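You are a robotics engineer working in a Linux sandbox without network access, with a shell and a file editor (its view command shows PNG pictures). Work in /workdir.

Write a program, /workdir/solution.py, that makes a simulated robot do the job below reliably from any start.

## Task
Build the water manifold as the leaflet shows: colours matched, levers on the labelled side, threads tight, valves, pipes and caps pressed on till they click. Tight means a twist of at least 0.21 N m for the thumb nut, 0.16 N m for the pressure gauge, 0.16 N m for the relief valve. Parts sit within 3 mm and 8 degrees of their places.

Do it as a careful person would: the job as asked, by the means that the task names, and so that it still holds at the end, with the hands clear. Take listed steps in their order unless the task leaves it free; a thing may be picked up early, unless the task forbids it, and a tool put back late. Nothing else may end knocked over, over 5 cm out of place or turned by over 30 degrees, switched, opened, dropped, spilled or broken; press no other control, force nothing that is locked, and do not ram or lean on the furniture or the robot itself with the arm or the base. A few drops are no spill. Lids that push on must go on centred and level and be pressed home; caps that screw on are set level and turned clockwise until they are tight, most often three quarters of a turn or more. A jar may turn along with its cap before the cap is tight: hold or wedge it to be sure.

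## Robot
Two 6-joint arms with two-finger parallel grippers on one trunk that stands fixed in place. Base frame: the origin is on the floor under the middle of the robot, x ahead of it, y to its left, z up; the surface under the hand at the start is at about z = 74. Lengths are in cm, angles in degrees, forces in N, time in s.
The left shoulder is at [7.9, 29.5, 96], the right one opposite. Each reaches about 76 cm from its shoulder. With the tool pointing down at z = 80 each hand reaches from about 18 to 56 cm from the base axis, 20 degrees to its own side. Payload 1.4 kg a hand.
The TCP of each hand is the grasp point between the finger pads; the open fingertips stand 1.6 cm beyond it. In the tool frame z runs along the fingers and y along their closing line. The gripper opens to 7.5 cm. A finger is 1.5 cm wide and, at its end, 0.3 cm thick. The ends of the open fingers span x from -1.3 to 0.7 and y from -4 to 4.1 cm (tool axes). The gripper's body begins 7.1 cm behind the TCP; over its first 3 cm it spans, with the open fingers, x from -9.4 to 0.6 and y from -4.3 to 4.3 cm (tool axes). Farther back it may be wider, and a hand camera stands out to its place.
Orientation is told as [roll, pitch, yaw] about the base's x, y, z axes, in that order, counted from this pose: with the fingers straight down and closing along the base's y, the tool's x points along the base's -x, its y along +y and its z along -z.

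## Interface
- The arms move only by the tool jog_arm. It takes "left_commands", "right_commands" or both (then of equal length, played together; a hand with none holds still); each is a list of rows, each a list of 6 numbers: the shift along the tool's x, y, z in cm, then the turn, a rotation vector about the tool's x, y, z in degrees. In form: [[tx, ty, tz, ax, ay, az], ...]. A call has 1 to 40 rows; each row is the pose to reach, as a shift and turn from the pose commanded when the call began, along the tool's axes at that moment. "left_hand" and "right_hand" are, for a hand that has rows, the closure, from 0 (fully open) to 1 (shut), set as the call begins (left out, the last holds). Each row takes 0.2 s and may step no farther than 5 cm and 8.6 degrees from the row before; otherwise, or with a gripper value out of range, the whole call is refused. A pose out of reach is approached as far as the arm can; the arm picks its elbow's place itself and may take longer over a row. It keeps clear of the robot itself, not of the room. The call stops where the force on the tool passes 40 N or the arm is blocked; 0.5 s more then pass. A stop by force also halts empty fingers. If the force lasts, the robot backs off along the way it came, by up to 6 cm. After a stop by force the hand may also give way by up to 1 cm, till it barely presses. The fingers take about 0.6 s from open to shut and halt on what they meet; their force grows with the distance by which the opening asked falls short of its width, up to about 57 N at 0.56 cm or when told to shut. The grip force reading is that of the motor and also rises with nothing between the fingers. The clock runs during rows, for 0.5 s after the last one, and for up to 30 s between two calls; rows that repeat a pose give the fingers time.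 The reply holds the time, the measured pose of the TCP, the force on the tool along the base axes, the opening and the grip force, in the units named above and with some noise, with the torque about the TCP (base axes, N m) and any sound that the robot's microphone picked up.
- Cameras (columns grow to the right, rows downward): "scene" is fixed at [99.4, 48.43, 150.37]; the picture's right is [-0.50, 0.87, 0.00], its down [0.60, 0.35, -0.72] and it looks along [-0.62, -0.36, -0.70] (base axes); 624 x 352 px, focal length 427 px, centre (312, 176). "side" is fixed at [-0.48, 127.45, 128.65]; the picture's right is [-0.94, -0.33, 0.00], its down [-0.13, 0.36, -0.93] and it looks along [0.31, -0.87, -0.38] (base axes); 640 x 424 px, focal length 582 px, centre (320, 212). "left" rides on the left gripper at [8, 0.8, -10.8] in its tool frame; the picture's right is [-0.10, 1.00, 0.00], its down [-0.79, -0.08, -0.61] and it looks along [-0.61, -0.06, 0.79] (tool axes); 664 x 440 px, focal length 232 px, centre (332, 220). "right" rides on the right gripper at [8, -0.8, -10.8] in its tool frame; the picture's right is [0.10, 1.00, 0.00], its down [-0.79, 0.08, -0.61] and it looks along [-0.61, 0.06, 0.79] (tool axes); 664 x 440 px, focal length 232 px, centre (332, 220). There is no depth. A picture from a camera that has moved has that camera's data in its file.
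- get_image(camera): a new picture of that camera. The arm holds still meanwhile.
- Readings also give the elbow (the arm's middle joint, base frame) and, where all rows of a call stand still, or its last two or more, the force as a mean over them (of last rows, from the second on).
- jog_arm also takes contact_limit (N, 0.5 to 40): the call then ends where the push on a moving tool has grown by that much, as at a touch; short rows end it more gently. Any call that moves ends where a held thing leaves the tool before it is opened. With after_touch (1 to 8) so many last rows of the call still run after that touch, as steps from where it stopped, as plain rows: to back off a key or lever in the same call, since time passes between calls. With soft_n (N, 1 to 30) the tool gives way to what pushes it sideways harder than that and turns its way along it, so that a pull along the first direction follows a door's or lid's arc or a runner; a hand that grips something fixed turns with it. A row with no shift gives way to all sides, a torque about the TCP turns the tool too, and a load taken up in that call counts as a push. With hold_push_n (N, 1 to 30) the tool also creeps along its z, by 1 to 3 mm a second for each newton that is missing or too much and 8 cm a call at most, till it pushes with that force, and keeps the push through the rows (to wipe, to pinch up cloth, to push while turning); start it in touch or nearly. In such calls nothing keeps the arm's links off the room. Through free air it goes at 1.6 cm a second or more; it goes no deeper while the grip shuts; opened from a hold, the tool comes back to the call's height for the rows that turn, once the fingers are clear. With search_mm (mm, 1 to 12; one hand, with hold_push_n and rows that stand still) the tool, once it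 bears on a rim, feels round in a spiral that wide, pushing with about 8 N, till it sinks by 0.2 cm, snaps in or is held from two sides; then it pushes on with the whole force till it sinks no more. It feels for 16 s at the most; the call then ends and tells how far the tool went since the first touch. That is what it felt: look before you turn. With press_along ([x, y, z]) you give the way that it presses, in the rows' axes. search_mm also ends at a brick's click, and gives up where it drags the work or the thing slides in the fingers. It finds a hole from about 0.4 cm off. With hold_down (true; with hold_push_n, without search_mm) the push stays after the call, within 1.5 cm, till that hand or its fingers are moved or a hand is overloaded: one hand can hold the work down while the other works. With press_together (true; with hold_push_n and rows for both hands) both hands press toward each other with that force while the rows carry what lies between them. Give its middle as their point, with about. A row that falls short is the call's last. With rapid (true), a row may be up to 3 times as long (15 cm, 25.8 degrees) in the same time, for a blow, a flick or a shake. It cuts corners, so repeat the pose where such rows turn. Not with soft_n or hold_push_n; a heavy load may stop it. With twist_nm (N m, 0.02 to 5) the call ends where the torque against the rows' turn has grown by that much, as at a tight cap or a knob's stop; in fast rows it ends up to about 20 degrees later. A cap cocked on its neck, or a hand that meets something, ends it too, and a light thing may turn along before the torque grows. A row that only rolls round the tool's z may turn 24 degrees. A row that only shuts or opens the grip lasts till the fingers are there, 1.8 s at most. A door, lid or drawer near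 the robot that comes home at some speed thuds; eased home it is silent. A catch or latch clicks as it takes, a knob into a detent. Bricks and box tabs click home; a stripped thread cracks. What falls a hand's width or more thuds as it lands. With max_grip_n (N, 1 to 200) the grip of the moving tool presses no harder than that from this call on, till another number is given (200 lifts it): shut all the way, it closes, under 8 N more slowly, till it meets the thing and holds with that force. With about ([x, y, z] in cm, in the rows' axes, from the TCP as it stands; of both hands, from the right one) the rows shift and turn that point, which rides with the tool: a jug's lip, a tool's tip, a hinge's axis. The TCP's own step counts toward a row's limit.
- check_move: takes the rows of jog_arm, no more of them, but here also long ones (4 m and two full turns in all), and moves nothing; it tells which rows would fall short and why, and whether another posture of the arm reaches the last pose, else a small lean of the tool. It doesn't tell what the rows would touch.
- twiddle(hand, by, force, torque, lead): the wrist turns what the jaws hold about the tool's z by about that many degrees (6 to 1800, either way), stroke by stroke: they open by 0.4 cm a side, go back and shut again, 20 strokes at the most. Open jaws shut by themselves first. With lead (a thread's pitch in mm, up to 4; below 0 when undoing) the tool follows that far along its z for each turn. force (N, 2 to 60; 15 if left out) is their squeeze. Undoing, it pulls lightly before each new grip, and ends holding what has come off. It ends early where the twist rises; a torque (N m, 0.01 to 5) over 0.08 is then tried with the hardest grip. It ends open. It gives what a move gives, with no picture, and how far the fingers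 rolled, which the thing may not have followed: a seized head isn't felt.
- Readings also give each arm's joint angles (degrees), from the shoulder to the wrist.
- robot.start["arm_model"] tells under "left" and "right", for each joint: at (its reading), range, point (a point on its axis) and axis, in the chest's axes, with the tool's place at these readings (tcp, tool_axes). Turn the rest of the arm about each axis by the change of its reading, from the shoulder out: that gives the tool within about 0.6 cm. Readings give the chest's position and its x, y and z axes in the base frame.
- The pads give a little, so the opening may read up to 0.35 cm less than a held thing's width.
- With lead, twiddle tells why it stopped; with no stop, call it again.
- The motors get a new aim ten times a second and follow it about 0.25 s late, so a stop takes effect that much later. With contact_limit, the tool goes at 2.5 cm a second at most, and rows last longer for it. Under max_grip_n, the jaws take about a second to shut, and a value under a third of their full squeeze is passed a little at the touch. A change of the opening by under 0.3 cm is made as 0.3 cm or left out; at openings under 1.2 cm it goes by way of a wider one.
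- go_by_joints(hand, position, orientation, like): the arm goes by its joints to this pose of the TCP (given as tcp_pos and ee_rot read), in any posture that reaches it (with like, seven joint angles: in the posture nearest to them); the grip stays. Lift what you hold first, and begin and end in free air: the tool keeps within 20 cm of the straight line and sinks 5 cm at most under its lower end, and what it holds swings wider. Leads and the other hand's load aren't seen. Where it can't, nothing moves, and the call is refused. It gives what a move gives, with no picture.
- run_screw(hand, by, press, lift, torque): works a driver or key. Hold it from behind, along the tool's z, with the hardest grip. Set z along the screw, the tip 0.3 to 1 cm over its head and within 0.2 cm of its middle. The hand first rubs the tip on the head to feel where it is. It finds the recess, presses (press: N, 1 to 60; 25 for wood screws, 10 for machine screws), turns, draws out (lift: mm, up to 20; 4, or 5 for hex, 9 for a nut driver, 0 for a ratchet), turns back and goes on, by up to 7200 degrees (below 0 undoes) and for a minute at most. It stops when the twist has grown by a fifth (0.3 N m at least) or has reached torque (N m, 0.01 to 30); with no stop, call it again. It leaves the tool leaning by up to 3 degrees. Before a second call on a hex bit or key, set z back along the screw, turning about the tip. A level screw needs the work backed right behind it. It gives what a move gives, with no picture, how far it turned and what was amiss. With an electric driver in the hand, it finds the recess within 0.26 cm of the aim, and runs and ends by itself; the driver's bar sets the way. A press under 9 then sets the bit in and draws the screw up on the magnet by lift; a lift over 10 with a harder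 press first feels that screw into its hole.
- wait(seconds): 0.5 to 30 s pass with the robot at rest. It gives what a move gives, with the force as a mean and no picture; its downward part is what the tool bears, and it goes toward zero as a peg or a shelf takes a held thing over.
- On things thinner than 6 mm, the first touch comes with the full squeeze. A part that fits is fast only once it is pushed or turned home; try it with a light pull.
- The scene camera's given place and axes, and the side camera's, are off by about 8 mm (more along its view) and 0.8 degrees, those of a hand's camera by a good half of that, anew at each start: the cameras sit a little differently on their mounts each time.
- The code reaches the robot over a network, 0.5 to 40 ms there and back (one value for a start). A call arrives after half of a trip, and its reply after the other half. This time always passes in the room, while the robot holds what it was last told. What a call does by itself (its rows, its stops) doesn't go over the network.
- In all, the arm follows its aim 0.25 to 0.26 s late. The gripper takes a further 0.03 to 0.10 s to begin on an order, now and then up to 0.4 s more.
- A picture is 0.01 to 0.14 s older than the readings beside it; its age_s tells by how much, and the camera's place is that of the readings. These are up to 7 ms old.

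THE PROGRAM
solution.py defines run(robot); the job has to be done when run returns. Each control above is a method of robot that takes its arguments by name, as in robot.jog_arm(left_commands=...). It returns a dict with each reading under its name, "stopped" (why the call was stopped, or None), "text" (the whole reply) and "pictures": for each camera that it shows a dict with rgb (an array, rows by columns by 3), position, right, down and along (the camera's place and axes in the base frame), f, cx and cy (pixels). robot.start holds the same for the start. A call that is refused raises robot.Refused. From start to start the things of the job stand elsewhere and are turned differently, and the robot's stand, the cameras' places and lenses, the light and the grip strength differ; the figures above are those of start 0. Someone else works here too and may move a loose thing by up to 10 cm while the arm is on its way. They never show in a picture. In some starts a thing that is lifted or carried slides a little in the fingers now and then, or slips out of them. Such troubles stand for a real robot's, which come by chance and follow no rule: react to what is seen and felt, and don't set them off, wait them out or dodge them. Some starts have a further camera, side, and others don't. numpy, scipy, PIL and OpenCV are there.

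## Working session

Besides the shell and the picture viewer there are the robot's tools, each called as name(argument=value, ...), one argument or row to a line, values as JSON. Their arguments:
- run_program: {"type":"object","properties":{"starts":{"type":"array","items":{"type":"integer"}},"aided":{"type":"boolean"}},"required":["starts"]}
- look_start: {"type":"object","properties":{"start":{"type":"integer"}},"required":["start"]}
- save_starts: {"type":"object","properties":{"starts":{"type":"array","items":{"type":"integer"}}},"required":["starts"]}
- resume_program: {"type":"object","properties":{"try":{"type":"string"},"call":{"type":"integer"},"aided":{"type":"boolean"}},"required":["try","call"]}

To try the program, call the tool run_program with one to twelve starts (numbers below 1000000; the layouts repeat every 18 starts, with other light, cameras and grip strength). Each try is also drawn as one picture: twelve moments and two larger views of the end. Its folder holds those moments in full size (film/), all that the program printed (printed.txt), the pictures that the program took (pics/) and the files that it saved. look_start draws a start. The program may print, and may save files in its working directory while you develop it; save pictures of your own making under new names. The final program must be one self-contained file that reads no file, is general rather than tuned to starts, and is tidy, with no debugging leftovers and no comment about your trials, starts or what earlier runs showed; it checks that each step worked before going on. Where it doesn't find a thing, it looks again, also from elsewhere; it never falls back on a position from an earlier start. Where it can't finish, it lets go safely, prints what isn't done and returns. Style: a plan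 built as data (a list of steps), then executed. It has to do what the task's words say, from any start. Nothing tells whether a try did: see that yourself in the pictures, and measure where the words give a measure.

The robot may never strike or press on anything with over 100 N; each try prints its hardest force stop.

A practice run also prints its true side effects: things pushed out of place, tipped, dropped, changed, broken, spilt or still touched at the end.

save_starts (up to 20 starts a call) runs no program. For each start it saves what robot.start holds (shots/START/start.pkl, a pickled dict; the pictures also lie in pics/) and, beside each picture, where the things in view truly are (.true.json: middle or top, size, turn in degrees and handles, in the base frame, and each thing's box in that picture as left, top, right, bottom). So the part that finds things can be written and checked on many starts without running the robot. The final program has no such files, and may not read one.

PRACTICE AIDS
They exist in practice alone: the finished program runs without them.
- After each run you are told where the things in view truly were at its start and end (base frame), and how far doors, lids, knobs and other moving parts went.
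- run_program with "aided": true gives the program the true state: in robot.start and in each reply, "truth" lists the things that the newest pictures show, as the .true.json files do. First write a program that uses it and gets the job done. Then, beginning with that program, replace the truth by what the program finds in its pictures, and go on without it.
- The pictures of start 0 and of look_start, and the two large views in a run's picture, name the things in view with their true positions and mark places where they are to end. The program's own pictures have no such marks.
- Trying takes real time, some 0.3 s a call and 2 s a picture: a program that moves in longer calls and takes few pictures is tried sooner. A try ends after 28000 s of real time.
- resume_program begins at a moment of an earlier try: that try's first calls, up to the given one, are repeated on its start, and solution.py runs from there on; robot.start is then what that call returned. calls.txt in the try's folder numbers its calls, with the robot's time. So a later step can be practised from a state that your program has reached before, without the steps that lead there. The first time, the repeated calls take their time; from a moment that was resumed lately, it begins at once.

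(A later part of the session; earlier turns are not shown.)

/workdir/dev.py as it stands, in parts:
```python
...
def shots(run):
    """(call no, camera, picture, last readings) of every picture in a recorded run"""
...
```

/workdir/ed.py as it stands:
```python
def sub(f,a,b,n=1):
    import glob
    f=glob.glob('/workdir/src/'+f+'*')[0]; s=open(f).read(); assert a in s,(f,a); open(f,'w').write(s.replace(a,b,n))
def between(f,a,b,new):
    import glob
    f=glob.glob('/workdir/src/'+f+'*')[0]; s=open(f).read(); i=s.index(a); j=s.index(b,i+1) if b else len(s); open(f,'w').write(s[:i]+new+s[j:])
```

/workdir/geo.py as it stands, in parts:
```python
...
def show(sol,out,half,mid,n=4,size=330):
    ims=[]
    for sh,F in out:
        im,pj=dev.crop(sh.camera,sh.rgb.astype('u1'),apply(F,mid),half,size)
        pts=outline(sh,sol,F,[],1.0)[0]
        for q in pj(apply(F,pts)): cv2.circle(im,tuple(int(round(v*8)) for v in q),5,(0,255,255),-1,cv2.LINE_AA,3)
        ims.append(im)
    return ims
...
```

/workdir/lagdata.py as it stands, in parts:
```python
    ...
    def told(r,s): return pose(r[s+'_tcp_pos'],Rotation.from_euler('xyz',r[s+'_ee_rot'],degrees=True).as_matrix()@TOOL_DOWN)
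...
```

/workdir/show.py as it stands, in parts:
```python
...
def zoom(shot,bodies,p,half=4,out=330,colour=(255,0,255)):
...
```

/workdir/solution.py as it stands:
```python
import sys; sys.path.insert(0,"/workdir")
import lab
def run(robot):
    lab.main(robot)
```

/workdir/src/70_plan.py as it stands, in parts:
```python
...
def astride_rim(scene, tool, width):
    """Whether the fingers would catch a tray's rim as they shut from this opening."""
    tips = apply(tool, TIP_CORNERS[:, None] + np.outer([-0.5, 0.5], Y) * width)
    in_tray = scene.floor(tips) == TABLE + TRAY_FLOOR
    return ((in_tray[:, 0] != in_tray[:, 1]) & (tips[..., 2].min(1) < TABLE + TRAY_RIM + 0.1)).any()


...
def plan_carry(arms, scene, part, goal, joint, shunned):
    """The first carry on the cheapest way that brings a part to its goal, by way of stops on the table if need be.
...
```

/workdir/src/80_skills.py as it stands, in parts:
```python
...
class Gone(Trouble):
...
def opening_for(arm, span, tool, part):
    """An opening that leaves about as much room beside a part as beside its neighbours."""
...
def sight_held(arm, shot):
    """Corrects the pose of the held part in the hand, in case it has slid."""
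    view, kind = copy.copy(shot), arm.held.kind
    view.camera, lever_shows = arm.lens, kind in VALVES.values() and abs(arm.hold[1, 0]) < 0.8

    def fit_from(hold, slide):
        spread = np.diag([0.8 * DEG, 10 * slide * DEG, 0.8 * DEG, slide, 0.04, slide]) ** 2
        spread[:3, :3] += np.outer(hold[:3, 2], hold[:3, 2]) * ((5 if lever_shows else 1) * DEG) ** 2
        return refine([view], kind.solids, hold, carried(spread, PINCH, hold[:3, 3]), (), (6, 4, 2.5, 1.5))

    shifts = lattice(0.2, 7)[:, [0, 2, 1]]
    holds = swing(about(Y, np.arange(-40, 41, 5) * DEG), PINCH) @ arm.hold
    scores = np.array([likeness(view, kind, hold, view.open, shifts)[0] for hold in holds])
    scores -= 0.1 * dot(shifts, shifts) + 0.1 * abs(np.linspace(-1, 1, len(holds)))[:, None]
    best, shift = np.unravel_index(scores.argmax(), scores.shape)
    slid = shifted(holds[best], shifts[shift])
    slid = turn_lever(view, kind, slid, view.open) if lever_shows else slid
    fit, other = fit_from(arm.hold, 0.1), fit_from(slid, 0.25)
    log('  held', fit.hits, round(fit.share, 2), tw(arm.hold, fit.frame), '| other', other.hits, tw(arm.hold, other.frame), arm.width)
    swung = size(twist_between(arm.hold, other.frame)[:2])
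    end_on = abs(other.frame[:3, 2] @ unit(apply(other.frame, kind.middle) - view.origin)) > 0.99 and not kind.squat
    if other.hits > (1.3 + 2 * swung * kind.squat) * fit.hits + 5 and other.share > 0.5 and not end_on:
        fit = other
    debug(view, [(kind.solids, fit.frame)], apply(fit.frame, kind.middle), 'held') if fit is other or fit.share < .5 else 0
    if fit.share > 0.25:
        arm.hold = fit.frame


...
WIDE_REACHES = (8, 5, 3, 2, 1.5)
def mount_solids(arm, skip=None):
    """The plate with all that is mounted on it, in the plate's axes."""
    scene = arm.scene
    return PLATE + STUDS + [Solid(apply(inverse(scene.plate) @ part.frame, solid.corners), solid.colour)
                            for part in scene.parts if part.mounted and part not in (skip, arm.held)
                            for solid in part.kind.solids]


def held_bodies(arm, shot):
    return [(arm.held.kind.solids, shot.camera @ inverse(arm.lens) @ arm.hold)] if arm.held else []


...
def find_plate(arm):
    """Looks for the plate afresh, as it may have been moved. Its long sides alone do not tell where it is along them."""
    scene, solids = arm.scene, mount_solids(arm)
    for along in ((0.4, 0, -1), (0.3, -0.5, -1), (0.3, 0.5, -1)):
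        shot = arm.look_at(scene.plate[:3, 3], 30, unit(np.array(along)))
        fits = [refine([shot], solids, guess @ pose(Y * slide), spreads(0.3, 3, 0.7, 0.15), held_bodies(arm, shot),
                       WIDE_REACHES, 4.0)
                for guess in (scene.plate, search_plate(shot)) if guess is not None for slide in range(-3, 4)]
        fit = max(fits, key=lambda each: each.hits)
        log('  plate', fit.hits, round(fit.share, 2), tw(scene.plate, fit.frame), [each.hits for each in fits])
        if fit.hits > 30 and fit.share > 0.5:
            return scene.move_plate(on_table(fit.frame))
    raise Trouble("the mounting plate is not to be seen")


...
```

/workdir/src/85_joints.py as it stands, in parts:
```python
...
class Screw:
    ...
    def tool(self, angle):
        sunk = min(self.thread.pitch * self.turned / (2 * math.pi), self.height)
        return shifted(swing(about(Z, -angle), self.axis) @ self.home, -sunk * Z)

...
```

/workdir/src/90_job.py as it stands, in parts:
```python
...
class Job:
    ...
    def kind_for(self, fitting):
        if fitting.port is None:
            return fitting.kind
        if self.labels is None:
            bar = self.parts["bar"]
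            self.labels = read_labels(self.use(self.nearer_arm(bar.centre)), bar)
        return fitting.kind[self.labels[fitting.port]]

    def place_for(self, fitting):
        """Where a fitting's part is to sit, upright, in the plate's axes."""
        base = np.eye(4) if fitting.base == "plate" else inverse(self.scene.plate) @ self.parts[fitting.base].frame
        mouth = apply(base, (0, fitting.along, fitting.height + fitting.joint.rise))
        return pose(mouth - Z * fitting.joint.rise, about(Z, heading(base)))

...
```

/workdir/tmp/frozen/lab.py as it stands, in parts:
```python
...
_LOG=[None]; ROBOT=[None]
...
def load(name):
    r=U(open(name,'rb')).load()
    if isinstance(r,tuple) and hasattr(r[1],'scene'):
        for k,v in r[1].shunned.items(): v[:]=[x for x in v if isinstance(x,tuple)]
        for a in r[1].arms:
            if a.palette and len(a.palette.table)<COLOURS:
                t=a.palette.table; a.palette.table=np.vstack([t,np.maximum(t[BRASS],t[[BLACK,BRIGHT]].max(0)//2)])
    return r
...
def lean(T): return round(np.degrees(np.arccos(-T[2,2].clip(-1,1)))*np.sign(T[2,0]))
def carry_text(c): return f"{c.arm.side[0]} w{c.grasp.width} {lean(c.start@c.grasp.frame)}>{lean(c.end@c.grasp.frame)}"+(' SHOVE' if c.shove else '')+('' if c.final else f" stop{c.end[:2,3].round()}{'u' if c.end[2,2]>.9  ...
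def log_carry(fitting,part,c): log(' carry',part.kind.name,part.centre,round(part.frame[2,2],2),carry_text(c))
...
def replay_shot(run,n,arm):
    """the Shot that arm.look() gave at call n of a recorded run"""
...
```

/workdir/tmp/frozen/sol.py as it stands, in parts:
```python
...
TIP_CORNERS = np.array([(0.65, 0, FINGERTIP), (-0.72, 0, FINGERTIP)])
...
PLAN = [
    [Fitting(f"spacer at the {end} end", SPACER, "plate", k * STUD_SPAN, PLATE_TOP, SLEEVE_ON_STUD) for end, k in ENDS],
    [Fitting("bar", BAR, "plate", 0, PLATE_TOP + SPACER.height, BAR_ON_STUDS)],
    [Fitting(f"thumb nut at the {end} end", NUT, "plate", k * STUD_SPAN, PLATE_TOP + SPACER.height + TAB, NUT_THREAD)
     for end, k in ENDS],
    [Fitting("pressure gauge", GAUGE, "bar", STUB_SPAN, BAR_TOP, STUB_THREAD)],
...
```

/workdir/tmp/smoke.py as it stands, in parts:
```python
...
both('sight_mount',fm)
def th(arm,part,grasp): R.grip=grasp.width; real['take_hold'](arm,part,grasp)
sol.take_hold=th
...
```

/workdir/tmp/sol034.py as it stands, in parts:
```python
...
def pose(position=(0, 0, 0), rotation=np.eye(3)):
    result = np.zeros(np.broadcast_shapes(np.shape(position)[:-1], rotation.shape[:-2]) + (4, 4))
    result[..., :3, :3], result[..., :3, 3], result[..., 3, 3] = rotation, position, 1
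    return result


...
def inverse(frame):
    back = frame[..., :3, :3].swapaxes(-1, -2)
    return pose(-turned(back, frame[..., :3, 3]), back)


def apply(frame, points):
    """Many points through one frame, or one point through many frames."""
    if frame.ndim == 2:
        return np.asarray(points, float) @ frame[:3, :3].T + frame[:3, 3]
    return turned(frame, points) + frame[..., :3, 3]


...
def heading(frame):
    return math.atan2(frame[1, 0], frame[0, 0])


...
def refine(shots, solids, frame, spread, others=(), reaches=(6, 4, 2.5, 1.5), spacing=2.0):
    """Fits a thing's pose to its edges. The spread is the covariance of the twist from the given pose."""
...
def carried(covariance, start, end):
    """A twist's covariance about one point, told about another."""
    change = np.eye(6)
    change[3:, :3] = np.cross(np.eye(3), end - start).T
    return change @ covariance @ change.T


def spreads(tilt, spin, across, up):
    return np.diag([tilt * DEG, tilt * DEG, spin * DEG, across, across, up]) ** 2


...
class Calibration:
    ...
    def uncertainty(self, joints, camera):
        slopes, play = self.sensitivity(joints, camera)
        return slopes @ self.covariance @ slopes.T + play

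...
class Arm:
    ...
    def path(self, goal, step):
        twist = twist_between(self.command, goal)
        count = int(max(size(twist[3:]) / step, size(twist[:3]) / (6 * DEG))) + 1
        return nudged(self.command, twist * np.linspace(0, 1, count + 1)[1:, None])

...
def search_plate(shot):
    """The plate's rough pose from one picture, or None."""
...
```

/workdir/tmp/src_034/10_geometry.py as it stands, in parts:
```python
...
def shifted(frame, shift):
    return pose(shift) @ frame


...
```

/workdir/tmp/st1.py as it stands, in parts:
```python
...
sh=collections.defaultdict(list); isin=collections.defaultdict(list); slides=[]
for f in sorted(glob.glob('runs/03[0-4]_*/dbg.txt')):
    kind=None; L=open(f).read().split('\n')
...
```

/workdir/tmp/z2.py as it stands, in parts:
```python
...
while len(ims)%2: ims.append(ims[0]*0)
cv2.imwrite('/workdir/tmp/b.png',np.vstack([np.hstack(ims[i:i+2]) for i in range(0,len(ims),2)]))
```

```bash
cd /workdir && sed -i 's/c\.grasp\.width/c.grasp.grip.width/' lab.py && sed -i 's/R.grip=grasp.width/R.grip=grasp.grip.width/' tmp/smoke.py && ./py - <<'E'
from ed import *
sub('80','''    fit, other = fit_from(arm.hold, 0.1), fit_from(slid, 0.25)
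''','''    sunk = shifted(arm.hold, np.outer([0.7, 1.4, 2.1], -arm.tool[2, :3] * [1, 0, 1]))
    fit, other = fit_from(arm.hold, 0.1), max((fit_from(hold, 0.25) for hold in (slid, *sunk)), key=lambda each: each.hits)
''')
E
./build.sh; cat tmp/smoke.py; cat tmp/s6.py; grep -n "def shifted" -A8 src/10_geometry.py; grep -n "grasp\.\(width\|cost\)" src/*.py; ps aux | grep "tmp/h" | grep -v grep
```

```text
import sys; sys.path.insert(0,'/workdir/tmp')
from p4 import *
import dev,rec
lab._LOG[0]=open('/workdir/tmp/smoke.txt','w')
run='runs/031_start'+(sys.argv[1] if len(sys.argv)>1 else '77'); job=first(run); sc=job.scene
PIC=Fake(int(run.split('start')[-1])%18).start['pictures']
class Stub:
    class Refused(Exception): pass
    n=0; t=0
    def __init__(s): s.T={a.side:a.told.copy() for a in job.arms}; s.C=dict(s.T); s.w={'left':7.5,'right':7.5}; s.grip=2; s.floor=None; s.strokes=0; s.m=0
    def reply(s,stopped=None,text=''):
        r={'stopped':stopped,'text':text,'time':s.t}; s.n+=1
        for a in job.arms:
            T=s.T[a.side]; j=a.chain.backward(T)/DEG
            r.update({a.side+'_tcp_pos':T[:3,3],a.side+'_ee_rot':Rotation.from_matrix(T[:3,:3]@TOOL_DOWN.T).as_euler('xyz',degrees=True),a.side+'_joint angles':np.r_[j[:2],0,j[2:]],a.side+'_width':s.w[a.side],a.side+'_moment':[0,0,s.m],a.side+'_ft_force':[0,0,0]})
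        return r
    def wait(s,seconds): s.t+=seconds; return s.reply()
    def get_image(s,camera):
        a=[a for a in job.arms if a.side==camera][0]; C=s.T[camera]@a.told_lens
        return {'pictures':{camera:dict(PIC[camera],position=C[:3,3],right=C[:3,0],down=C[:3,1],along=C[:3,2])}}
    def jog_arm(s,**k):
        side='left' if 'left_commands' in k else 'right'; rows=np.array(k[side+'_commands']); prev=np.eye(4); assert np.isfinite(rows).all() and 0<len(rows)<=40
        for r in rows:
            P=pose(r[:3],turn(r[3:]*DEG)); d=twist_between(prev,P); prev=P
            if size(d[3:])>5 or size(d[:3])>8.6*DEG: print('REFUSE',d); traceback.print_stack(limit=5)
        s.C[side]=s.C[side]@P; s.T[side]=s.C[side].copy(); s.t+=.2*len(rows)+.5; stopped=None; text=''
        if side+'_hand' in k: s.w[side]=max(7.5*(1-k[side+'_hand']),s.grip if k[side+'_hand']==1 else 0)
        a=[a for a in job.arms if a.side==side][0]
        if s.floor is not None and a.held:
            z=(a.tool_at(a.chain.backward(s.T[side]))@a.hold)[2,3]
            if z<s.floor: s.T[side][2,3]+=s.floor-z; text='heard: snap' if s.floor-z>3 else ''
        if k.get('twist_nm',1)<.35 and len(rows)>3:
            s.strokes+=1
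            if s.strokes%4==0: stopped='torque'; s.m=.6; s.C[side]=s.T[side].copy()
            else: s.m=.05
        return s.reply(stopped,text)
R=Stub(); lab.ROBOT[0]=None
for a in job.arms: a.robot=R; a.command=a.told
real={k:getattr(sol,k) for k in 'track second_thought sight_held sight_mount inspect lever_turn read_labels take_hold let_go'.split()}
def both(name,fake):
    def f(*a,**k):
        keep=[(p,p.kind,p.frame) for p in sc.parts]; holds=[(x,x.hold) for x in job.arms]
        try: r=real[name](*a,**k)
        except Trouble: r=None
        for p,kk,fr in keep: p.kind,p.frame=kk,fr
        for x,h in holds: x.hold=h
        return fake(r,*a)
    setattr(sol,name,f)
both('track',lambda *a:True); both('second_thought',lambda *a:False); both('sight_held',lambda *a:None); both('inspect',lambda *a:np.zeros(6)); TURNS=itertools.cycle([9*DEG,0,0]); both('lever_turn',lambda *a:next(TURNS)); both('read_labels',lambda *a:list(LABELLED))
def fm(r,*a): r.frame=sc.plate; r.hits=r.total=200; return r
both('sight_mount',fm)
def th(arm,part,grasp): R.grip=grasp.grip.width; real['take_hold'](arm,part,grasp)
sol.take_hold=th
def lg(arm): real['let_go'](arm); R.floor=None
sol.let_go=lg
D0=Descent.__init__
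def D1(s,arm,seat,rise): D0(s,arm,seat,rise); R.floor=seat[2,3]
Descent.__init__=D1
job.fast=set(); job.shunned={}
for p in sc.parts:
    if p.kind in VALVES.values() and p.frame[2,2]<.5 and p.frame[2,0]<0:
        r=p.kind.rests[1 if p.frame[2,1]>0 else 2]; Q=about(Z,math.atan2(p.frame[1,2],p.frame[0,2])-math.atan2(r[1,2],r[0,2]))@r[:3,:3]
        p.frame=pose(p.centre-Q@p.kind.middle,Q)
for step in PLAN:
    job.do(step); print(step[0].name,R.n,round(R.t))
job.finish(); print(len(job.done))
out=[]
for f in VALVE_STEP:
    try: out.append(carry_text(plan_carry(job.arms,sc,job.parts[f.name],sc.plate@job.place_for(f),f.joint,[])))
    except Trouble as t: out.append('-')
print(sc.plate[:2,3],out)
import sys; sys.path.insert(0,'tmp')
from lab import *
import lab
run='/workdir/runs/033_start105'; lab._LOG[0]=sys.stdout
for kind,f in [(VALVES['red'],PLAN[5][1])]:
  print(kind.name,len(grasps_of(kind)))
  for at in [(27.3,-6.3),(35,-45),(38,40)]:
    job=load(run+('/ck_1530.pkl' if kind is PIPES['red'] else '/'+[c for c in sorted(os.listdir(run),key=lambda c:(len(c),c)) if c.startswith('ck_')][7]))[1]; sc=job.scene
    for q in sc.parts:
        if q.kind is kind: sc.forget(q)
    P_=np.array([[*at,0.]]); p=Part(kind,shifted(pose(rotation=about(Z,1.0))@kind.resting(180),[*at,sc.floor(P_)[0]])); sc.parts=[q for q in sc.parts if q.mounted or size(q.centre-p.centre)>4.5]+[p]
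    out=[]; t=time.time()
    for _ in range(6):
        try: c=plan_carry(job.arms,sc,p,sc.plate@job.place_for(f),f.joint,[])
        except Trouble as e: out.append(str(e)); break
        out.append(carry_text(c)); c.part.frame=c.end
        if c.final: break
    print('  ',at,out,round(time.time()-t))
101:def shifted(frame, shift):
102-    return pose(shift) @ frame
103-
104-
105-def nudged(frame, twist):
106-    """The frame turned about its own origin by twist[:3] and shifted by twist[3:], in outer axes."""
107-    return pose(frame[:3, 3] + twist[..., 3:], turn(twist[..., :3]) @ frame[:3, :3])
108-
109-
```

```bash
cd /workdir && cat > tmp/r1.py <<'E'
import sys; sys.path.insert(0,'tmp')
from lab import *
import lab,glob
lab._LOG[0]=sys.stdout
for run,ck,name in [('034_start122',1113,'valve 4'),('034_start120',1187,'pipe 2'),('034_start128',1662,'pipe 2')]:
    job=load(f'/workdir/runs/{run}/ck_{ck}.pkl')[1]; sc=job.scene
    f=[f for s in PLAN for f in s if f.name==name][0]
    goal=sc.plate@job.place_for(f); kind=job.kind_for(f)
    p=[q for q in sc.parts if q.kind is kind and not q.mounted][0]
    print(run,name,p.kind.name,p.centre,p.frame[2,2],[ (k,apply(inverse(t),p.centre)) for k,t in sc.trays.items()])
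    sh=[]
    for i in range(4):
        t=time.time()
        try: c=plan_carry(job.arms,sc,p,goal,f.joint,sh)
        except Trouble as e: print('  ',e); break
        tool=c.start@c.grasp.frame; w=opening_for(c.arm,c.grasp.span,tool,c.part)
        tips=apply(tool,TIP_CORNERS[:,None]+np.outer([-.5,.5],Y)*w)
        print('  ',c.part.kind.name,carry_text(c),'open',round(w,2),'astride',astride_rim(sc,tool,w),'tipz',tips[...,2].min().round(2),round(time.time()-t))
        sh.append((c.arm,0,tool))
E
./py tmp/r1.py
```

```text
034_start122 valve 4 green lever valve [48.76 38.47 75.85] -0.0008145257016575163 [(1, array([10.57,  1.08,  1.85])), (-1, array([10.75, 65.85,  1.85]))]
   green lever valve l w5.0 -8>-8 stop[30. 11.] open 5.8 astride False tipz 75.18 6
   green lever valve l w5.0 8>8 stop[ 31. -10.] open 5.8 astride False tipz 75.24 6
   green lever valve l w5.0 -2>-2 SHOVE stop[48. 38.] open 7.5 astride False tipz 75.5 0
   green lever valve l w5.0 -8>-8 stop[30. 11.] open 5.8 astride False tipz 75.18 6
034_start120 pipe 2 red pipe [ 42.5  -34.94  75.56] 0.03443679585574704 [(1, array([  7.39, -75.78,   1.56])), (-1, array([  7.43, -11.03,   1.56]))]
   red pipe r w6.9 -15>-2 stop[29. -8.] open 7.5 astride False tipz 75.05 3
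   red pipe r w6.9 5>5 stop[30. -2.] open 7.5 astride False tipz 75.24 3
   red pipe r w6.9 -2>-2 SHOVE stop[ 43. -35.] open 7.5 astride False tipz 75.37 1
   red pipe r w6.9 -30>-2 stop[29. -8.] open 7.5 astride False tipz 74.85 3
034_start128 pipe 2 red pipe [ 37.31 -35.64  75.53] 0.03779115129037955 [(1, array([ -4.7 , -75.69,   1.53])), (-1, array([ -4.63, -11.13,   1.53]))]
   red pipe r w6.9 15>-2 stop[ 43. -27.] open 7.5 astride False tipz 75.13 3
   red pipe r w6.9 -10>-10 stop[31.  7.] open 7.5 astride False tipz 75.09 3
   red pipe r w6.9 5>5 SHOVE stop[ 44. -35.] open 7.5 astride False tipz 75.36 1
   red pipe r w6.9 -40>-10 stop[31.  7.] open 7.5 astride False tipz 74.7 3
```

```bash
cd /workdir && (time ./py tmp/smoke.py 77) 2>&1 | tail -30; ./py mk.py; wc final.py
```

```text
thumb nut at the far end: the mounting plate is not to be seen
thumb nut at the far end: the mounting plate is not to be seen
thumb nut at the far end: the mounting plate is not to be seen
thumb nut at the inlet end: the mounting plate is not to be seen
thumb nut at the inlet end: the mounting plate is not to be seen
thumb nut at the inlet end: the mounting plate is not to be seen
thumb nut at the inlet end: the mounting plate is not to be seen
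thumb nut at the far end: the mounting plate is not to be seen
thumb nut at the far end: the mounting plate is not to be seen
thumb nut at the far end: the mounting plate is not to be seen
thumb nut at the far end: the mounting plate is not to be seen
thumb nut at the inlet end: the mounting plate is not to be seen
thumb nut at the inlet end: the mounting plate is not to be seen
thumb nut at the inlet end: the mounting plate is not to be seen
thumb nut at the inlet end: the mounting plate is not to be seen
thumb nut at the far end: the mounting plate is not to be seen
thumb nut at the far end: the mounting plate is not to be seen
thumb nut at the far end: the mounting plate is not to be seen
thumb nut at the far end: the mounting plate is not to be seen
Traceback (most recent call last):
  File "/workdir/tmp/smoke.py", line 65, in <module>
    job.do(step); print(step[0].name,R.n,round(R.t))
    ~~~~~~^^^^^^
  File "/workdir/sol.py", line 2835, in do
    raise Trouble("a step failed again and again")
sol.Trouble: a step failed again and again

real	2m22.734s
user	2m22.627s
sys	0m0.244s
unused arg strain arm
unused arg strain point
unused arg fasten arm
unused arg fasten fresh
unused arg fasten arm
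unused arg fasten fresh
unused arg strain arm
unused arg strain point
undefined set()
2823 lines; long: []
  2822  17567 143267 final.py
```

```bash
cd /workdir && sed -i 's/def D1(s,arm,seat,rise): D0(s,arm,seat,rise); R.floor=seat\[2,3\]/def D1(s,arm,seat,rise): D0(s,arm,seat,rise); R.floor=seat[2,3]+.5*(arm.held.kind in (NUT,GAUGE,RELIEF) and rise>0)/' tmp/smoke.py && ( (time ./py tmp/smoke.py 77) > tmp/smoke.out 2>&1 & ) ; cat > tmp/r2.py <<'E'
import sys; sys.path.insert(0,'tmp')
from lab import *
import lab,glob,dev
lab._LOG[0]=sys.stdout
run='/workdir/runs/034_start124'
cks=sorted(int(c[3:-4]) for c in os.listdir(run) if c.startswith('ck_')); print(cks)
for n in (891,964):
    ck=max(c for c in cks if c<n); job=load(f'{run}/ck_{ck}.pkl')[1]; sc=job.scene
    side=[cam for m,cam,p,l in dev.shots(run) if m==n][0]; arm=[a for a in job.arms if a.side==side][0]
    sh,truth=replay_shot(run,n,arm)
    arm.look_at=lambda *a,**k: sh
    t=time.time(); find_plate(arm); print(n,ck,sc.plate[:3,3],np.degrees(heading(sc.plate)),[ (t['centre'],t['yaw']) for t in truth or [] if 'plate' in t['name']],round(time.time()-t))
E
./py tmp/r2.py; sleep 100; cat tmp/smoke.out
```

```text
[120, 165, 207, 253, 399, 434, 656, 721, 775, 790, 1050, 1098, 1104, 1210, 1217, 1466, 1473, 1642, 1648, 1804, 1922, 1987, 2041, 2100, 2150, 2348, 2351, 2354, 2357, 2360, 2374, 2414, 2540]
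[0]   plate 257 0.7 [ 0.01  0.15 -7.82 -1.96  7.36  0.19] [7, 10, 10, 9, 10, 9, 9, 171, 161, 150, 154, 257, 256, 139]
891 790 [38.46  5.97 74.  ] -7.410727045170476 [([38.5, 6.4, 76.7], -98.0)] 1
[0]   plate 173 0.35 [ 0.06 -0.04 -6.69 -2.35  7.54  0.18] [9, 6, 9, 8, 11, 10, 14, 43, 55, 108, 173, 43, 45, 50]
[0]   plate 173 0.35 [ 0.06 -0.04 -6.69 -2.35  7.54  0.18] [9, 6, 9, 8, 11, 10, 14, 43, 55, 108, 173, 43, 45, 50]
[0]   plate 173 0.35 [ 0.06 -0.04 -6.69 -2.35  7.54  0.18] [9, 6, 9, 8, 11, 10, 14, 43, 55, 108, 173, 43, 45, 50]Traceback (most recent call last):
  File "/workdir/tmp/r2.py", line 12, in <module>
    t=time.time(); find_plate(arm); print(n,ck,sc.plate[:3,3],np.degrees(heading(sc.plate)),[ (t['centre'],t['yaw']) for t in truth or [] if 'plate' in t['name']],round(time.time()-t))
                   ~~~~~~~~~~^^^^^
  File "/workdir/sol.py", line 2271, in find_plate
    raise Trouble("the mounting plate is not to be seen")
sol.Trouble: the mounting plate is not to be seen
```

```bash
cd /workdir && W=170 ./lg 034_start124 945 985 "grep -v step" | head -30; cat > tmp/r3.py <<'E'
import sys; sys.path.insert(0,'tmp')
from lab import *
import lab,glob,dev,cv2,show
lab._LOG[0]=sys.stdout
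run='/workdir/runs/034_start124'
job=load(f'{run}/ck_790.pkl')[1]; sc=job.scene; n=964
side=[cam for m,cam,p,l in dev.shots(run) if m==n][0]; arm=[a for a in job.arms if a.side==side][0]
sh,truth=replay_shot(run,n,arm)
solids=mount_solids(arm)
g=search_plate(sh)
fits=[refine([sh],solids,g@pose(Y*s),spreads(.3,3,.7,.15),(),WIDE_REACHES,4.) for s in range(-3,4)]
f=max(fits,key=lambda e:e.hits); print(f.hits,f.total,f.frame[:3,3])
im=np.hstack([show.zoom(sh,[],f.frame[:3,3],22,600),show.zoom(sh,[(solids,f.frame)],f.frame[:3,3],22,600)])
cv2.imwrite('tmp/b.png',im[:,:,::-1])
E
./py tmp/r3.py; cat tmp/smoke.out
```

```text
[945] step [0.03 0.49] [-0.48 -0.13 -0.45 0.61 0.39 1.4 ] push 0.69 F[3. 1. 3.] 
[946] step [-0.12 0.48] [-0.55 -0.69 -0.42 0.56 0.39 1.43] push 0.74 F[6. 4. 4.] 
[947] step [-0.26 0.43] [-0.79 -0.87 -0.3 0.51 0.41 1.39] push 0.66 F[5. 2. 3.] 
[948] step [-0.38 0.34] [-0.75 -1.09 -0.3 0.38 0.42 1.41] push 0.72 F[5. 1. 4.] 
[949] step [-0.47 0.21] [-0.25 -1.58 -0.28 0.26 0.36 1.42] push 0.71 F[4. 2. 3.] 
[950] step [-0.52 0.07] [-0.31 -1.5 -0.3 0.06 0.26 1.4 ] push 0.68 F[6. 2. 5.] 
[951] step [-0.52 -0.08] [-0.09 -1.46 -0.27 -0.31 0.05 1.38] push 0.68 F[3. 0. 3.] 
[952] step [-0.49 -0.22] [-0.02 -1.54 -0.28 -0.4 -0.02 1.39] push 0.71 F[3. 3. 4.] 
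[953] step [-0.41 -0.35] [0.16 -1.78 -0.28 -0.41 -0.04 1.38] push 0.69 F[6. 4. 5.] 
[954] step [-0.3 -0.46] [0.12 -1.56 -0.19 -0.49 -0.09 1.38] push 0.7 F[6. 4. 4.] 
[955] step [-0.17 -0.53] [0.5 -1.39 -0.21 -0.43 -0.21 1.39] push 0.7 F[6. 5. 4.] 
[956] step [-0.03 -0.56] [0.57 -0.98 -0.33 -0.42 -0.44 1.36] push 0.67 F[-4. -1. 2.] 
[957] step [0.12 -0.55] [0.48 -0.68 -0.34 -0.37 -0.66 1.35] push 0.68 F[-2. -0. 2.] 
[961] held 39 0.44 [0.08 0.03 -0.02 -0.01 -0.01 0. ] | other 39 [-0.24 4.98 -0.05 0.15 0.03 0.5 ] 2.6
[961] mount 123 309 [0.01 0.12 0.15 -0.03 0.02 -0.06]
[964] plate 75 0.77 [0. 0. -0.05 0.03 -0. 0. ]
[967] held 37 0.42 [0.09 -0.16 -0.06 -0.02 -0.01 0.01] | other 43 [-0.01 5.4 -0.05 0.26 -0. 0.35] 2.6
[967] mount 124 306 [0.01 0.07 0.15 -0.04 0.01 -0.09]
[972] held 34 0.39 [0.1 -0.2 -0.05 -0.03 -0.01 0.02] | other 43 [-0.01 5.55 0.01 0.27 0.01 0.34] 2.6
[972] mount 135 311 [0.21 0.03 0.06 -0.05 0.11 -0.05]
[974] step [0. 0.] [-0.06 0.09 0.13 0.04 -0.01 1.98] push -0.26 F[0. 0. 0.] 
[975] step [0. 0.] [-0.06 0.09 0.08 -0.02 -0.06 1.62] push -0.32 F[1. 1. 0.] 
[976] step [0. 0.] [-0.01 0.02 0.08 0.08 0.02 1.42] push 0.1 F[4. 2. -0.] 
[977] step [0. 0.] [0.06 -0.06 0.09 0.08 0.02 1.4 ] push 0.28 F[3. 2. 2.] 
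[978] step [0. 0.] [0.24 -0.29 0.04 0.1 0.04 1.37] push 0.56 F[1. 2. 2.] 
[979] step [0. 0.] [0.42 -0.53 0.04 0.1 0.04 1.38] push 0.71 F[4. 2. 5.] 
[980] step [0. 0.] [0.42 -0.53 0.06 0.07 0.02 1.37] push 0.69 F[3. 2. 4.] 
[981] step [0. 0.] [0.42 -0.53 0.06 0.07 0.02 1.36] push 0.69 F[3. 2. 4.] 
[982] step [0. 0.] [0.54 -0.69 -0.04 0.06 0.02 1.37] push 0.71 F[2. 1. 2.] 
[983] step [-0.06 -0.02] [0.54 -0.69 -0.03 0.05 0.01 1.36] push 0.69 F[5. 4. 5.] 
173 500 [38.07  6.16 74.18]
```

View /workdir/tmp/b.png

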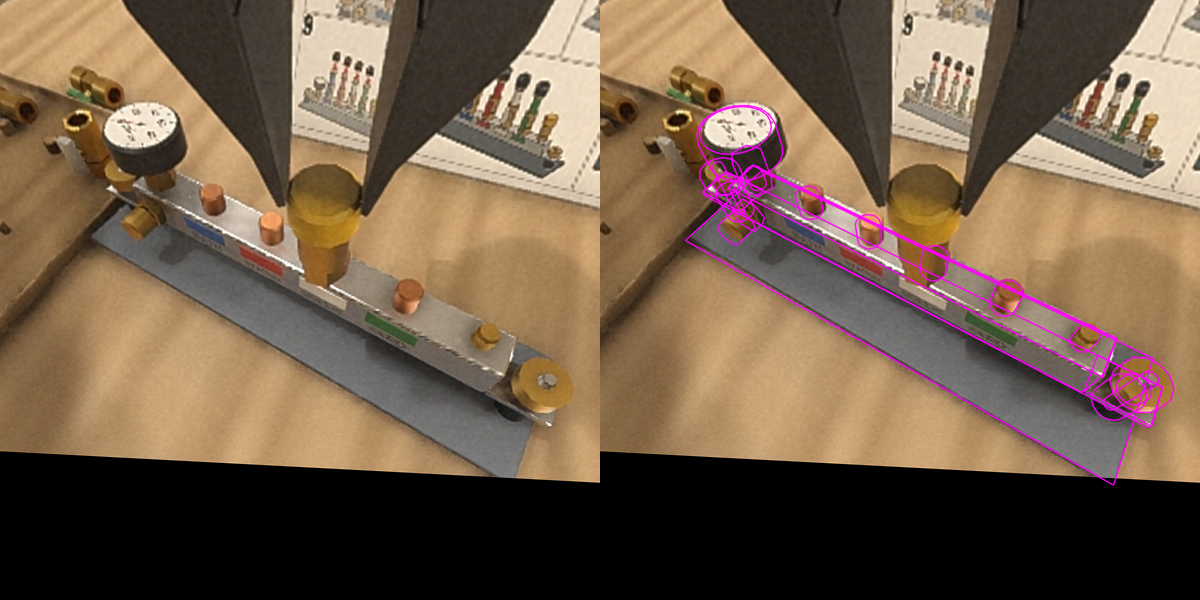

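```bash
cd /workdir && grep -n "def refine" -A48 src/30_vision.py; grep -n "def search_plate" -A28 src/*.py; cat tmp/smoke.out
```

```text
179:def refine(shots, solids, frame, spread, others=(), reaches=(6, 4, 2.5, 1.5), spacing=2.0):
180-    """Fits a thing's pose to its edges. The spread is the covariance of the twist from the given pose."""
181-    prior, stiffness = frame, np.linalg.inv(spread + 1e-10 * np.eye(6))
182-    information, hits, total = np.zeros((6, 6)), 0, 0
183-    for reach in reaches:
184-        marks, total = [], 0
185-        for shot in shots:
186-            points, pixels, normals, inner = outline(shot, solids, frame, [*others, *shot.fingers()], spacing)
187-            total += len(points)
188-            if len(points):
189-                offsets = find_edges(shot, pixels, normals, inner, reach)
190-                good = np.isfinite(offsets)
191-                marks.append((shot, points[good], (pixels + offsets[:, None] * normals)[good], normals[good]))
192-        if sum(len(mark[1]) for mark in marks) < 8:
193-            return Fit(frame, np.zeros((6, 6)), 0, total)
194-        for scale in max(reach / 4, 0.4) * np.array([3, 1.5, 1, 1]):
195-            misses, slopes = map(np.concatenate, zip(*(edge_misses(frame, *mark) for mark in marks)))
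196-            weights = 1 / (1 + (misses / scale) ** 2) ** 2 / scale ** 2 * min(spacing / 6, 1)
197-            information = slopes.T @ (slopes * weights[:, None])
198-            pull = slopes.T @ (weights * misses) + stiffness @ twist_between(frame, prior)
199-            frame = nudged(frame, np.linalg.solve(information + stiffness, pull))
200-        hits = int((abs(misses) < 0.8).sum())
201-    return Fit(frame, information, hits, total)
202-
203-
204-def edge_misses(frame, shot, points, pixels, normals):
205-    """How far the found edges lie from the model's, in pixels, and how a twist of the thing changes that."""
206-    world = apply(frame, points)
207-    local = (world - shot.origin) @ shot.camera[:3, :3]
208-    flat = local[:, :2] / local[:, 2:]
209-    push = shot.focal / local[:, 2:] * np.c_[normals, -(normals * flat).sum(1)] @ shot.camera[:3, :3].T
210-    misses = ((pixels - shot.centre - shot.focal * flat) * normals).sum(1)
211-    return misses, np.c_[np.cross(world - frame[:3, 3], push), push]
212-
213-
214-def carried(covariance, start, end):
215-    """A twist's covariance about one point, told about another."""
216-    change = np.eye(6)
217-    change[3:, :3] = np.cross(np.eye(3), end - start).T
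218-    return change @ covariance @ change.T
219-
220-
221-def spreads(tilt, spin, across, up):
222-    return np.diag([tilt * DEG, tilt * DEG, spin * DEG, across, across, up]) ** 2
223-
224-
src/60_world.py:14:def search_plate(shot):
src/60_world.py-15-    """The plate's rough pose from one picture, or None."""
src/60_world.py-16-    origin, cell = np.array([10.0, -50.0]), 0.5
src/60_world.py-17-    grey = np.nan_to_num(table_map(shot, shot.odds(GREY), TABLE + PLATE_TOP, origin, (120, 200), cell) - 0.5)
src/60_world.py-18-    xs, ys = np.meshgrid(*[cell * np.arange(-42, 43)] * 2, indexing="ij")
src/60_world.py-19-    best = (0.3, None)
src/60_world.py-20-    for yaw in np.arange(-90, 90, 3) * DEG:
src/60_world.py-21-        across, along = xs * math.cos(yaw) + ys * math.sin(yaw), ys * math.cos(yaw) - xs * math.sin(yaw)
src/60_world.py-22-        out = np.maximum(abs(across) - PLATE_WIDTH / 2, abs(along) - PLATE_LENGTH / 2)
src/60_world.py-23-        kernel = (out < 0) / (out < 0).sum() - ((out > 0) & (out < 2)) / ((out > 0) & (out < 2)).sum()
src/60_world.py-24-        score = cv2.filter2D(grey, -1, kernel, borderType=cv2.BORDER_CONSTANT)
src/60_world.py-25-        if score.max() > best[0]:
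src/60_world.py-26-            cells = np.array(np.unravel_index(score.argmax(), score.shape))
src/60_world.py-27-            best = (score.max(), pose([*(origin + cell * cells), TABLE], turn(yaw * Z)))
src/60_world.py-28-    return best[1]
src/60_world.py-29-
src/60_world.py-30-
src/60_world.py-31-def sight_plate(arm, shot, plate):
src/60_world.py-32-    """Fits the plate to a picture, both from where it should be and from where it seems to be.
src/60_world.py-33-
src/60_world.py-34-    Gives a fit with what it tells of the camera's pose, or None if too little of the outline shows for that.
src/60_world.py-35-    """
src/60_world.py-36-    spread = arm.calibration.uncertainty(shot.told[0], shot.camera)
src/60_world.py-37-    doubt = 4 * math.sqrt(np.trace(spread[:3, :3]) + np.trace(spread[3:, 3:]) / 400) * shot.focal
src/60_world.py-38-    reaches = [reach for reach in (25, 16, 10, 6) if reach < doubt] + [6, 4, 2.5, 1.5]
src/60_world.py-39-    fits = [refine([shot], PLATE, plate, carried(4 * spread, shot.origin, plate[:3, 3]), (), reaches, 5)]
src/60_world.py-40-    if (guess := search_plate(shot)) is not None:
src/60_world.py-41-        fits.append(refine([shot], PLATE, guess, spreads(4, 3, 2, 2), (), (16, 10, 6, 4, 2.5, 1.5), 5))
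src/60_world.py-42-    for fit in fits:
```

```bash
cd /workdir && cat > tmp/r4.py <<'E'
import sys; sys.path.insert(0,'tmp')
from lab import *
import lab,glob,dev,cv2,show,re
lab._LOG[0]=sys.stdout
for run in sorted(glob.glob('/workdir/runs/03[34]_start*')):
  ns=[int(m.group(1)) for l in open(run+'/dbg.txt') if (m:=re.match(r'\[(\d+)\] +plate \d',l))][:3]
  cks=sorted(int(c[3:-4]) for c in os.listdir(run) if c.startswith('ck_'))
  for n in ns:
    if not cks or n<cks[0]: continue
    job=load(f'{run}/ck_{max(c for c in cks if c<n)}.pkl')[1]; sc=job.scene
    side=[cam for m,cam,p,l in dev.shots(run) if m==n][0]; arm=[a for a in job.arms if a.side==side][0]
    sh,truth=replay_shot(run,n,arm); solids=mount_solids(arm); g=search_plate(sh); out=[]
    unc=carried(9*arm.calibration.uncertainty(sh.told[0],sh.camera),sh.origin,sc.plate[:3,3])
    for spread,again in [(spreads(.3,3,.7,.15),0),(spreads(.3,3,.7,.15),1),(spreads(.3,3,.7,.15)+unc,0),(spreads(.3,3,.7,.15)+unc,1),(spreads(1,3,.7,.5),0),(spreads(1,3,.7,.5),1)]:
        fits=[refine([sh],solids,q@pose(Y*s),spread,(),WIDE_REACHES,4.) for q in (sc.plate,g) if q is not None for s in range(-3,4)]
        f=max(fits,key=lambda e:e.hits)
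        if again: f=refine([sh],solids,f.frame,spread,(),WIDE_REACHES,4.)
        out.append(f'{f.hits}/{f.total} {f.frame[:3,3].round(1)}')
    print(run[-12:],n,out,[t['centre'][:2] for t in truth or [] if 'plate' in t['name']],flush=True)
E
./py tmp/r4.py; cat tmp/smoke.out
```

```text
034_start124 885 ['142/659 [40.2  1.9 74. ]', '148/663 [40.1  2.  74.1]', '140/665 [40.1  0.4 74.4]', '143/665 [40.1  0.2 74.6]', '159/678 [40.  -0.5 75.3]', '216/702 [39.8 -0.9 76.3]'] [[40.1, 3.0]]
034_start124 885 ['142/659 [40.2  1.9 74. ]', '148/663 [40.1  2.  74.1]', '140/665 [40.1  0.4 74.4]', '143/665 [40.1  0.2 74.6]', '159/678 [40.  -0.5 75.3]', '216/702 [39.8 -0.9 76.3]'] [[40.1, 3.0]]
034_start124 888 ['13/574 [40.4 -4.5 74. ]', '12/578 [40.4 -4.5 74. ]', '13/483 [40.6  0.2 74. ]', '13/502 [40.6 -0.  74.1]', '13/574 [40.5 -4.5 73.9]', '12/581 [40.5 -4.5 73.8]'] [[38.4, 6.7]]
034_start128 1041 ['308/498 [44.4  7.8 74.1]', '305/500 [44.4  7.8 74.1]', '309/496 [44.4  7.8 74.1]', '306/501 [44.4  7.8 74.1]', '304/497 [44.4  7.8 74.1]', '306/501 [44.4  7.8 74.1]'] [[44.5, 8.9]]
spacer at the inlet end 64 75
bar 93 104
thumb nut at the inlet end 173 221
pressure gauge 211 298
relief valve 292 426
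valve 1 615 824
lever check at valve 1: the blue lever valve had to be turned by 9 degrees
lever check at valve 3: the white lever valve had to be turned by 9 degrees
lever check at valve 1 687 903
pipe 1 914 1166
cap 1 1051 1315
last lever check at valve 1: the blue lever valve had to be turned by 9 degrees
last lever check at valve 3: the white lever valve had to be turned by 9 degrees
last lever check at valve 1 1129 1450
27
[35.55 10.9 ] ['r w2.34 50>50', 'r w2.34 -55>-55', 'r w2.34 -55>-55', 'l w2.34 -55>-55']

real	2m37.230s
user	2m36.786s
sys	0m0.327s
```

```bash
cd /workdir && sed -i 's/\[:3\]$/[3:12]/; s/03\[34\]_start\*/034_start124/' tmp/r4.py && ./py tmp/r4.py
```

```text
034_start124 891 ['257/365 [38.5  6.  74.2]', '260/366 [38.5  6.  74.2]', '262/367 [38.5  6.  74.2]', '259/367 [38.5  6.  74.2]', '262/367 [38.5  6.  74.2]', '260/367 [38.5  6.  74.2]'] [[38.5, 6.4]]
034_start124 891 ['257/365 [38.5  6.  74.2]', '260/366 [38.5  6.  74.2]', '262/367 [38.5  6.  74.2]', '259/367 [38.5  6.  74.2]', '262/367 [38.5  6.  74.2]', '260/367 [38.5  6.  74.2]'] [[38.5, 6.4]]
034_start124 964 ['173/500 [38.1  6.2 74.2]', '347/494 [38.3  6.1 74.2]', '166/499 [38.1  6.2 74.2]', '347/494 [38.3  6.1 74.2]', '195/499 [38.1  6.2 74.2]', '352/493 [38.3  6.1 74.2]'] [[38.5, 6.4]]
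034_start124 1071 ['365/489 [38.3  6.1 74.1]', '363/487 [38.3  6.1 74.2]', '366/487 [38.3  6.1 74.1]', '362/487 [38.3  6.1 74.2]', '362/486 [38.3  6.1 74.2]', '360/485 [38.3  6.1 74.2]'] [[38.5, 6.4]]
034_start124 1104 ['337/452 [38.5  6.  74.1]', '345/446 [38.4  6.1 74.1]', '350/449 [38.4  6.1 74.1]', '347/447 [38.4  6.1 74.1]', '351/449 [38.4  6.1 74.1]', '347/449 [38.4  6.1 74.1]'] [[38.5, 6.4]]
034_start124 1176 ['446/594 [38.3  6.  74.2]', '448/593 [38.3  6.  74.2]', '448/594 [38.3  6.  74.2]', '447/593 [38.3  6.  74.2]', '448/593 [38.3  6.  74.2]', '447/593 [38.3  6.  74.2]'] [[38.5, 6.4]]
034_start124 1217 ['347/443 [38.4  6.1 74.1]', '348/440 [38.4  6.1 74.1]', '350/441 [38.4  6.1 74.1]', '352/440 [38.3  6.1 74.1]', '355/440 [38.3  6.1 74.1]', '353/440 [38.3  6.1 74.1]'] [[38.5, 6.4]]
034_start124 1429 ['468/593 [38.4  6.1 74.2]', '471/593 [38.4  6.1 74.2]', '470/593 [38.4  6.1 74.2]', '469/593 [38.4  6.1 74.2]', '471/593 [38.4  6.1 74.2]', '471/593 [38.4  6.1 74.2]'] [[38.5, 6.4]]
034_start124 1473 ['337/442 [38.4  6.1 74.1]', '340/441 [38.4  6.1 74.1]', '345/440 [38.4  6.1 74.1]', '342/442 [38.4  6.1 74.1]', '343/442 [38.4  6.1 74.1]', '342/442 [38.4  6.1 74.1]'] [[38.5, 6.4]]
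```

```bash
cd /workdir && ./py - <<'E'
from ed import *
between('80','        fits = [refine([shot], solids, guess @ pose(Y * slide)','        fit = max(fits, key=lambda each: each.hits)\n        log(\'  plate\'','''        frames = [guess @ pose(Y * slide) for guess in (scene.plate, search_plate(shot)) if guess is not None
                  for slide in range(-3, 4)]
        for _ in range(2):
            fits = [refine([shot], solids, frame, spreads(0.5, 3, 0.7, 0.25), held_bodies(arm, shot), WIDE_REACHES, 4.0)
                    for frame in frames]
            frames = [fit.frame for fit in fits]
''')
sub('80','if fit.hits > 30 and fit.share > 0.5:','if fit.hits > 30 and fit.share > 0.45:')
E
grep -n "def find_plate" -A20 src/80_skills.py; ./build.sh; ./py tmp/r2.py; ./py mk.py | tail -2
```

```text
264:def find_plate(arm):
265-    """Looks for the plate afresh, as it may have been moved. Its long sides alone do not tell where it is along them."""
266-    scene, solids = arm.scene, mount_solids(arm)
267-    for along in ((0.4, 0, -1), (0.3, -0.5, -1), (0.3, 0.5, -1)):
268-        shot = arm.look_at(scene.plate[:3, 3], 30, unit(np.array(along)))
269-        frames = [guess @ pose(Y * slide) for guess in (scene.plate, search_plate(shot)) if guess is not None
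270-                  for slide in range(-3, 4)]
271-        for _ in range(2):
272-            fits = [refine([shot], solids, frame, spreads(0.5, 3, 0.7, 0.25), held_bodies(arm, shot), WIDE_REACHES, 4.0)
273-                    for frame in frames]
274-            frames = [fit.frame for fit in fits]
275-        fit = max(fits, key=lambda each: each.hits)
276-        log('  plate', fit.hits, round(fit.share, 2), tw(scene.plate, fit.frame), [each.hits for each in fits])
277-        if fit.hits > 30 and fit.share > 0.45:
278-            return scene.move_plate(on_table(fit.frame))
279-    raise Trouble("the mounting plate is not to be seen")
280-
281-
282-def present(arm, place, rise, in_doubt):
283-    """Brings the held part right over its mate. The place is told in the plate's axes. Gives the seat's pose."""
284-    scene = arm.scene
[120, 165, 207, 253, 399, 434, 656, 721, 775, 790, 1050, 1098, 1104, 1210, 1217, 1466, 1473, 1642, 1648, 1804, 1922, 1987, 2041, 2100, 2150, 2348, 2351, 2354, 2357, 2360, 2374, 2414, 2540]
[0]   plate 260 0.71 [ 0.08  0.22 -7.82 -1.96  7.36  0.21] [7, 8, 13, 11, 10, 10, 6, 175, 166, 157, 162, 260, 260, 141]
891 790 [38.46  5.97 74.  ] -7.414318134153464 [([38.5, 6.4, 76.7], -98.0)] 2
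[0]   plate 347 0.71 [ 0.11  0.28 -7.51 -2.16  7.51  0.16] [11, 14, 8, 7, 11, 11, 14, 54, 163, 346, 347, 69, 49, 48]
964 790 [38.26  6.13 74.  ] -7.0977477649279 [([38.5, 6.4, 76.7], -98.0)] 2
undefined set()
2826 lines; long: []
```

```bash
cd /workdir && cp final.py solution.py && rm -rf tmp/src_035 && cp -r src tmp/src_035 && cp final.py tmp/final035.py && df -h /workdir | tail -1 && du -sh runs
```

```text
/dev/vda        252G   15G   67G  18% /
13G	runs
```

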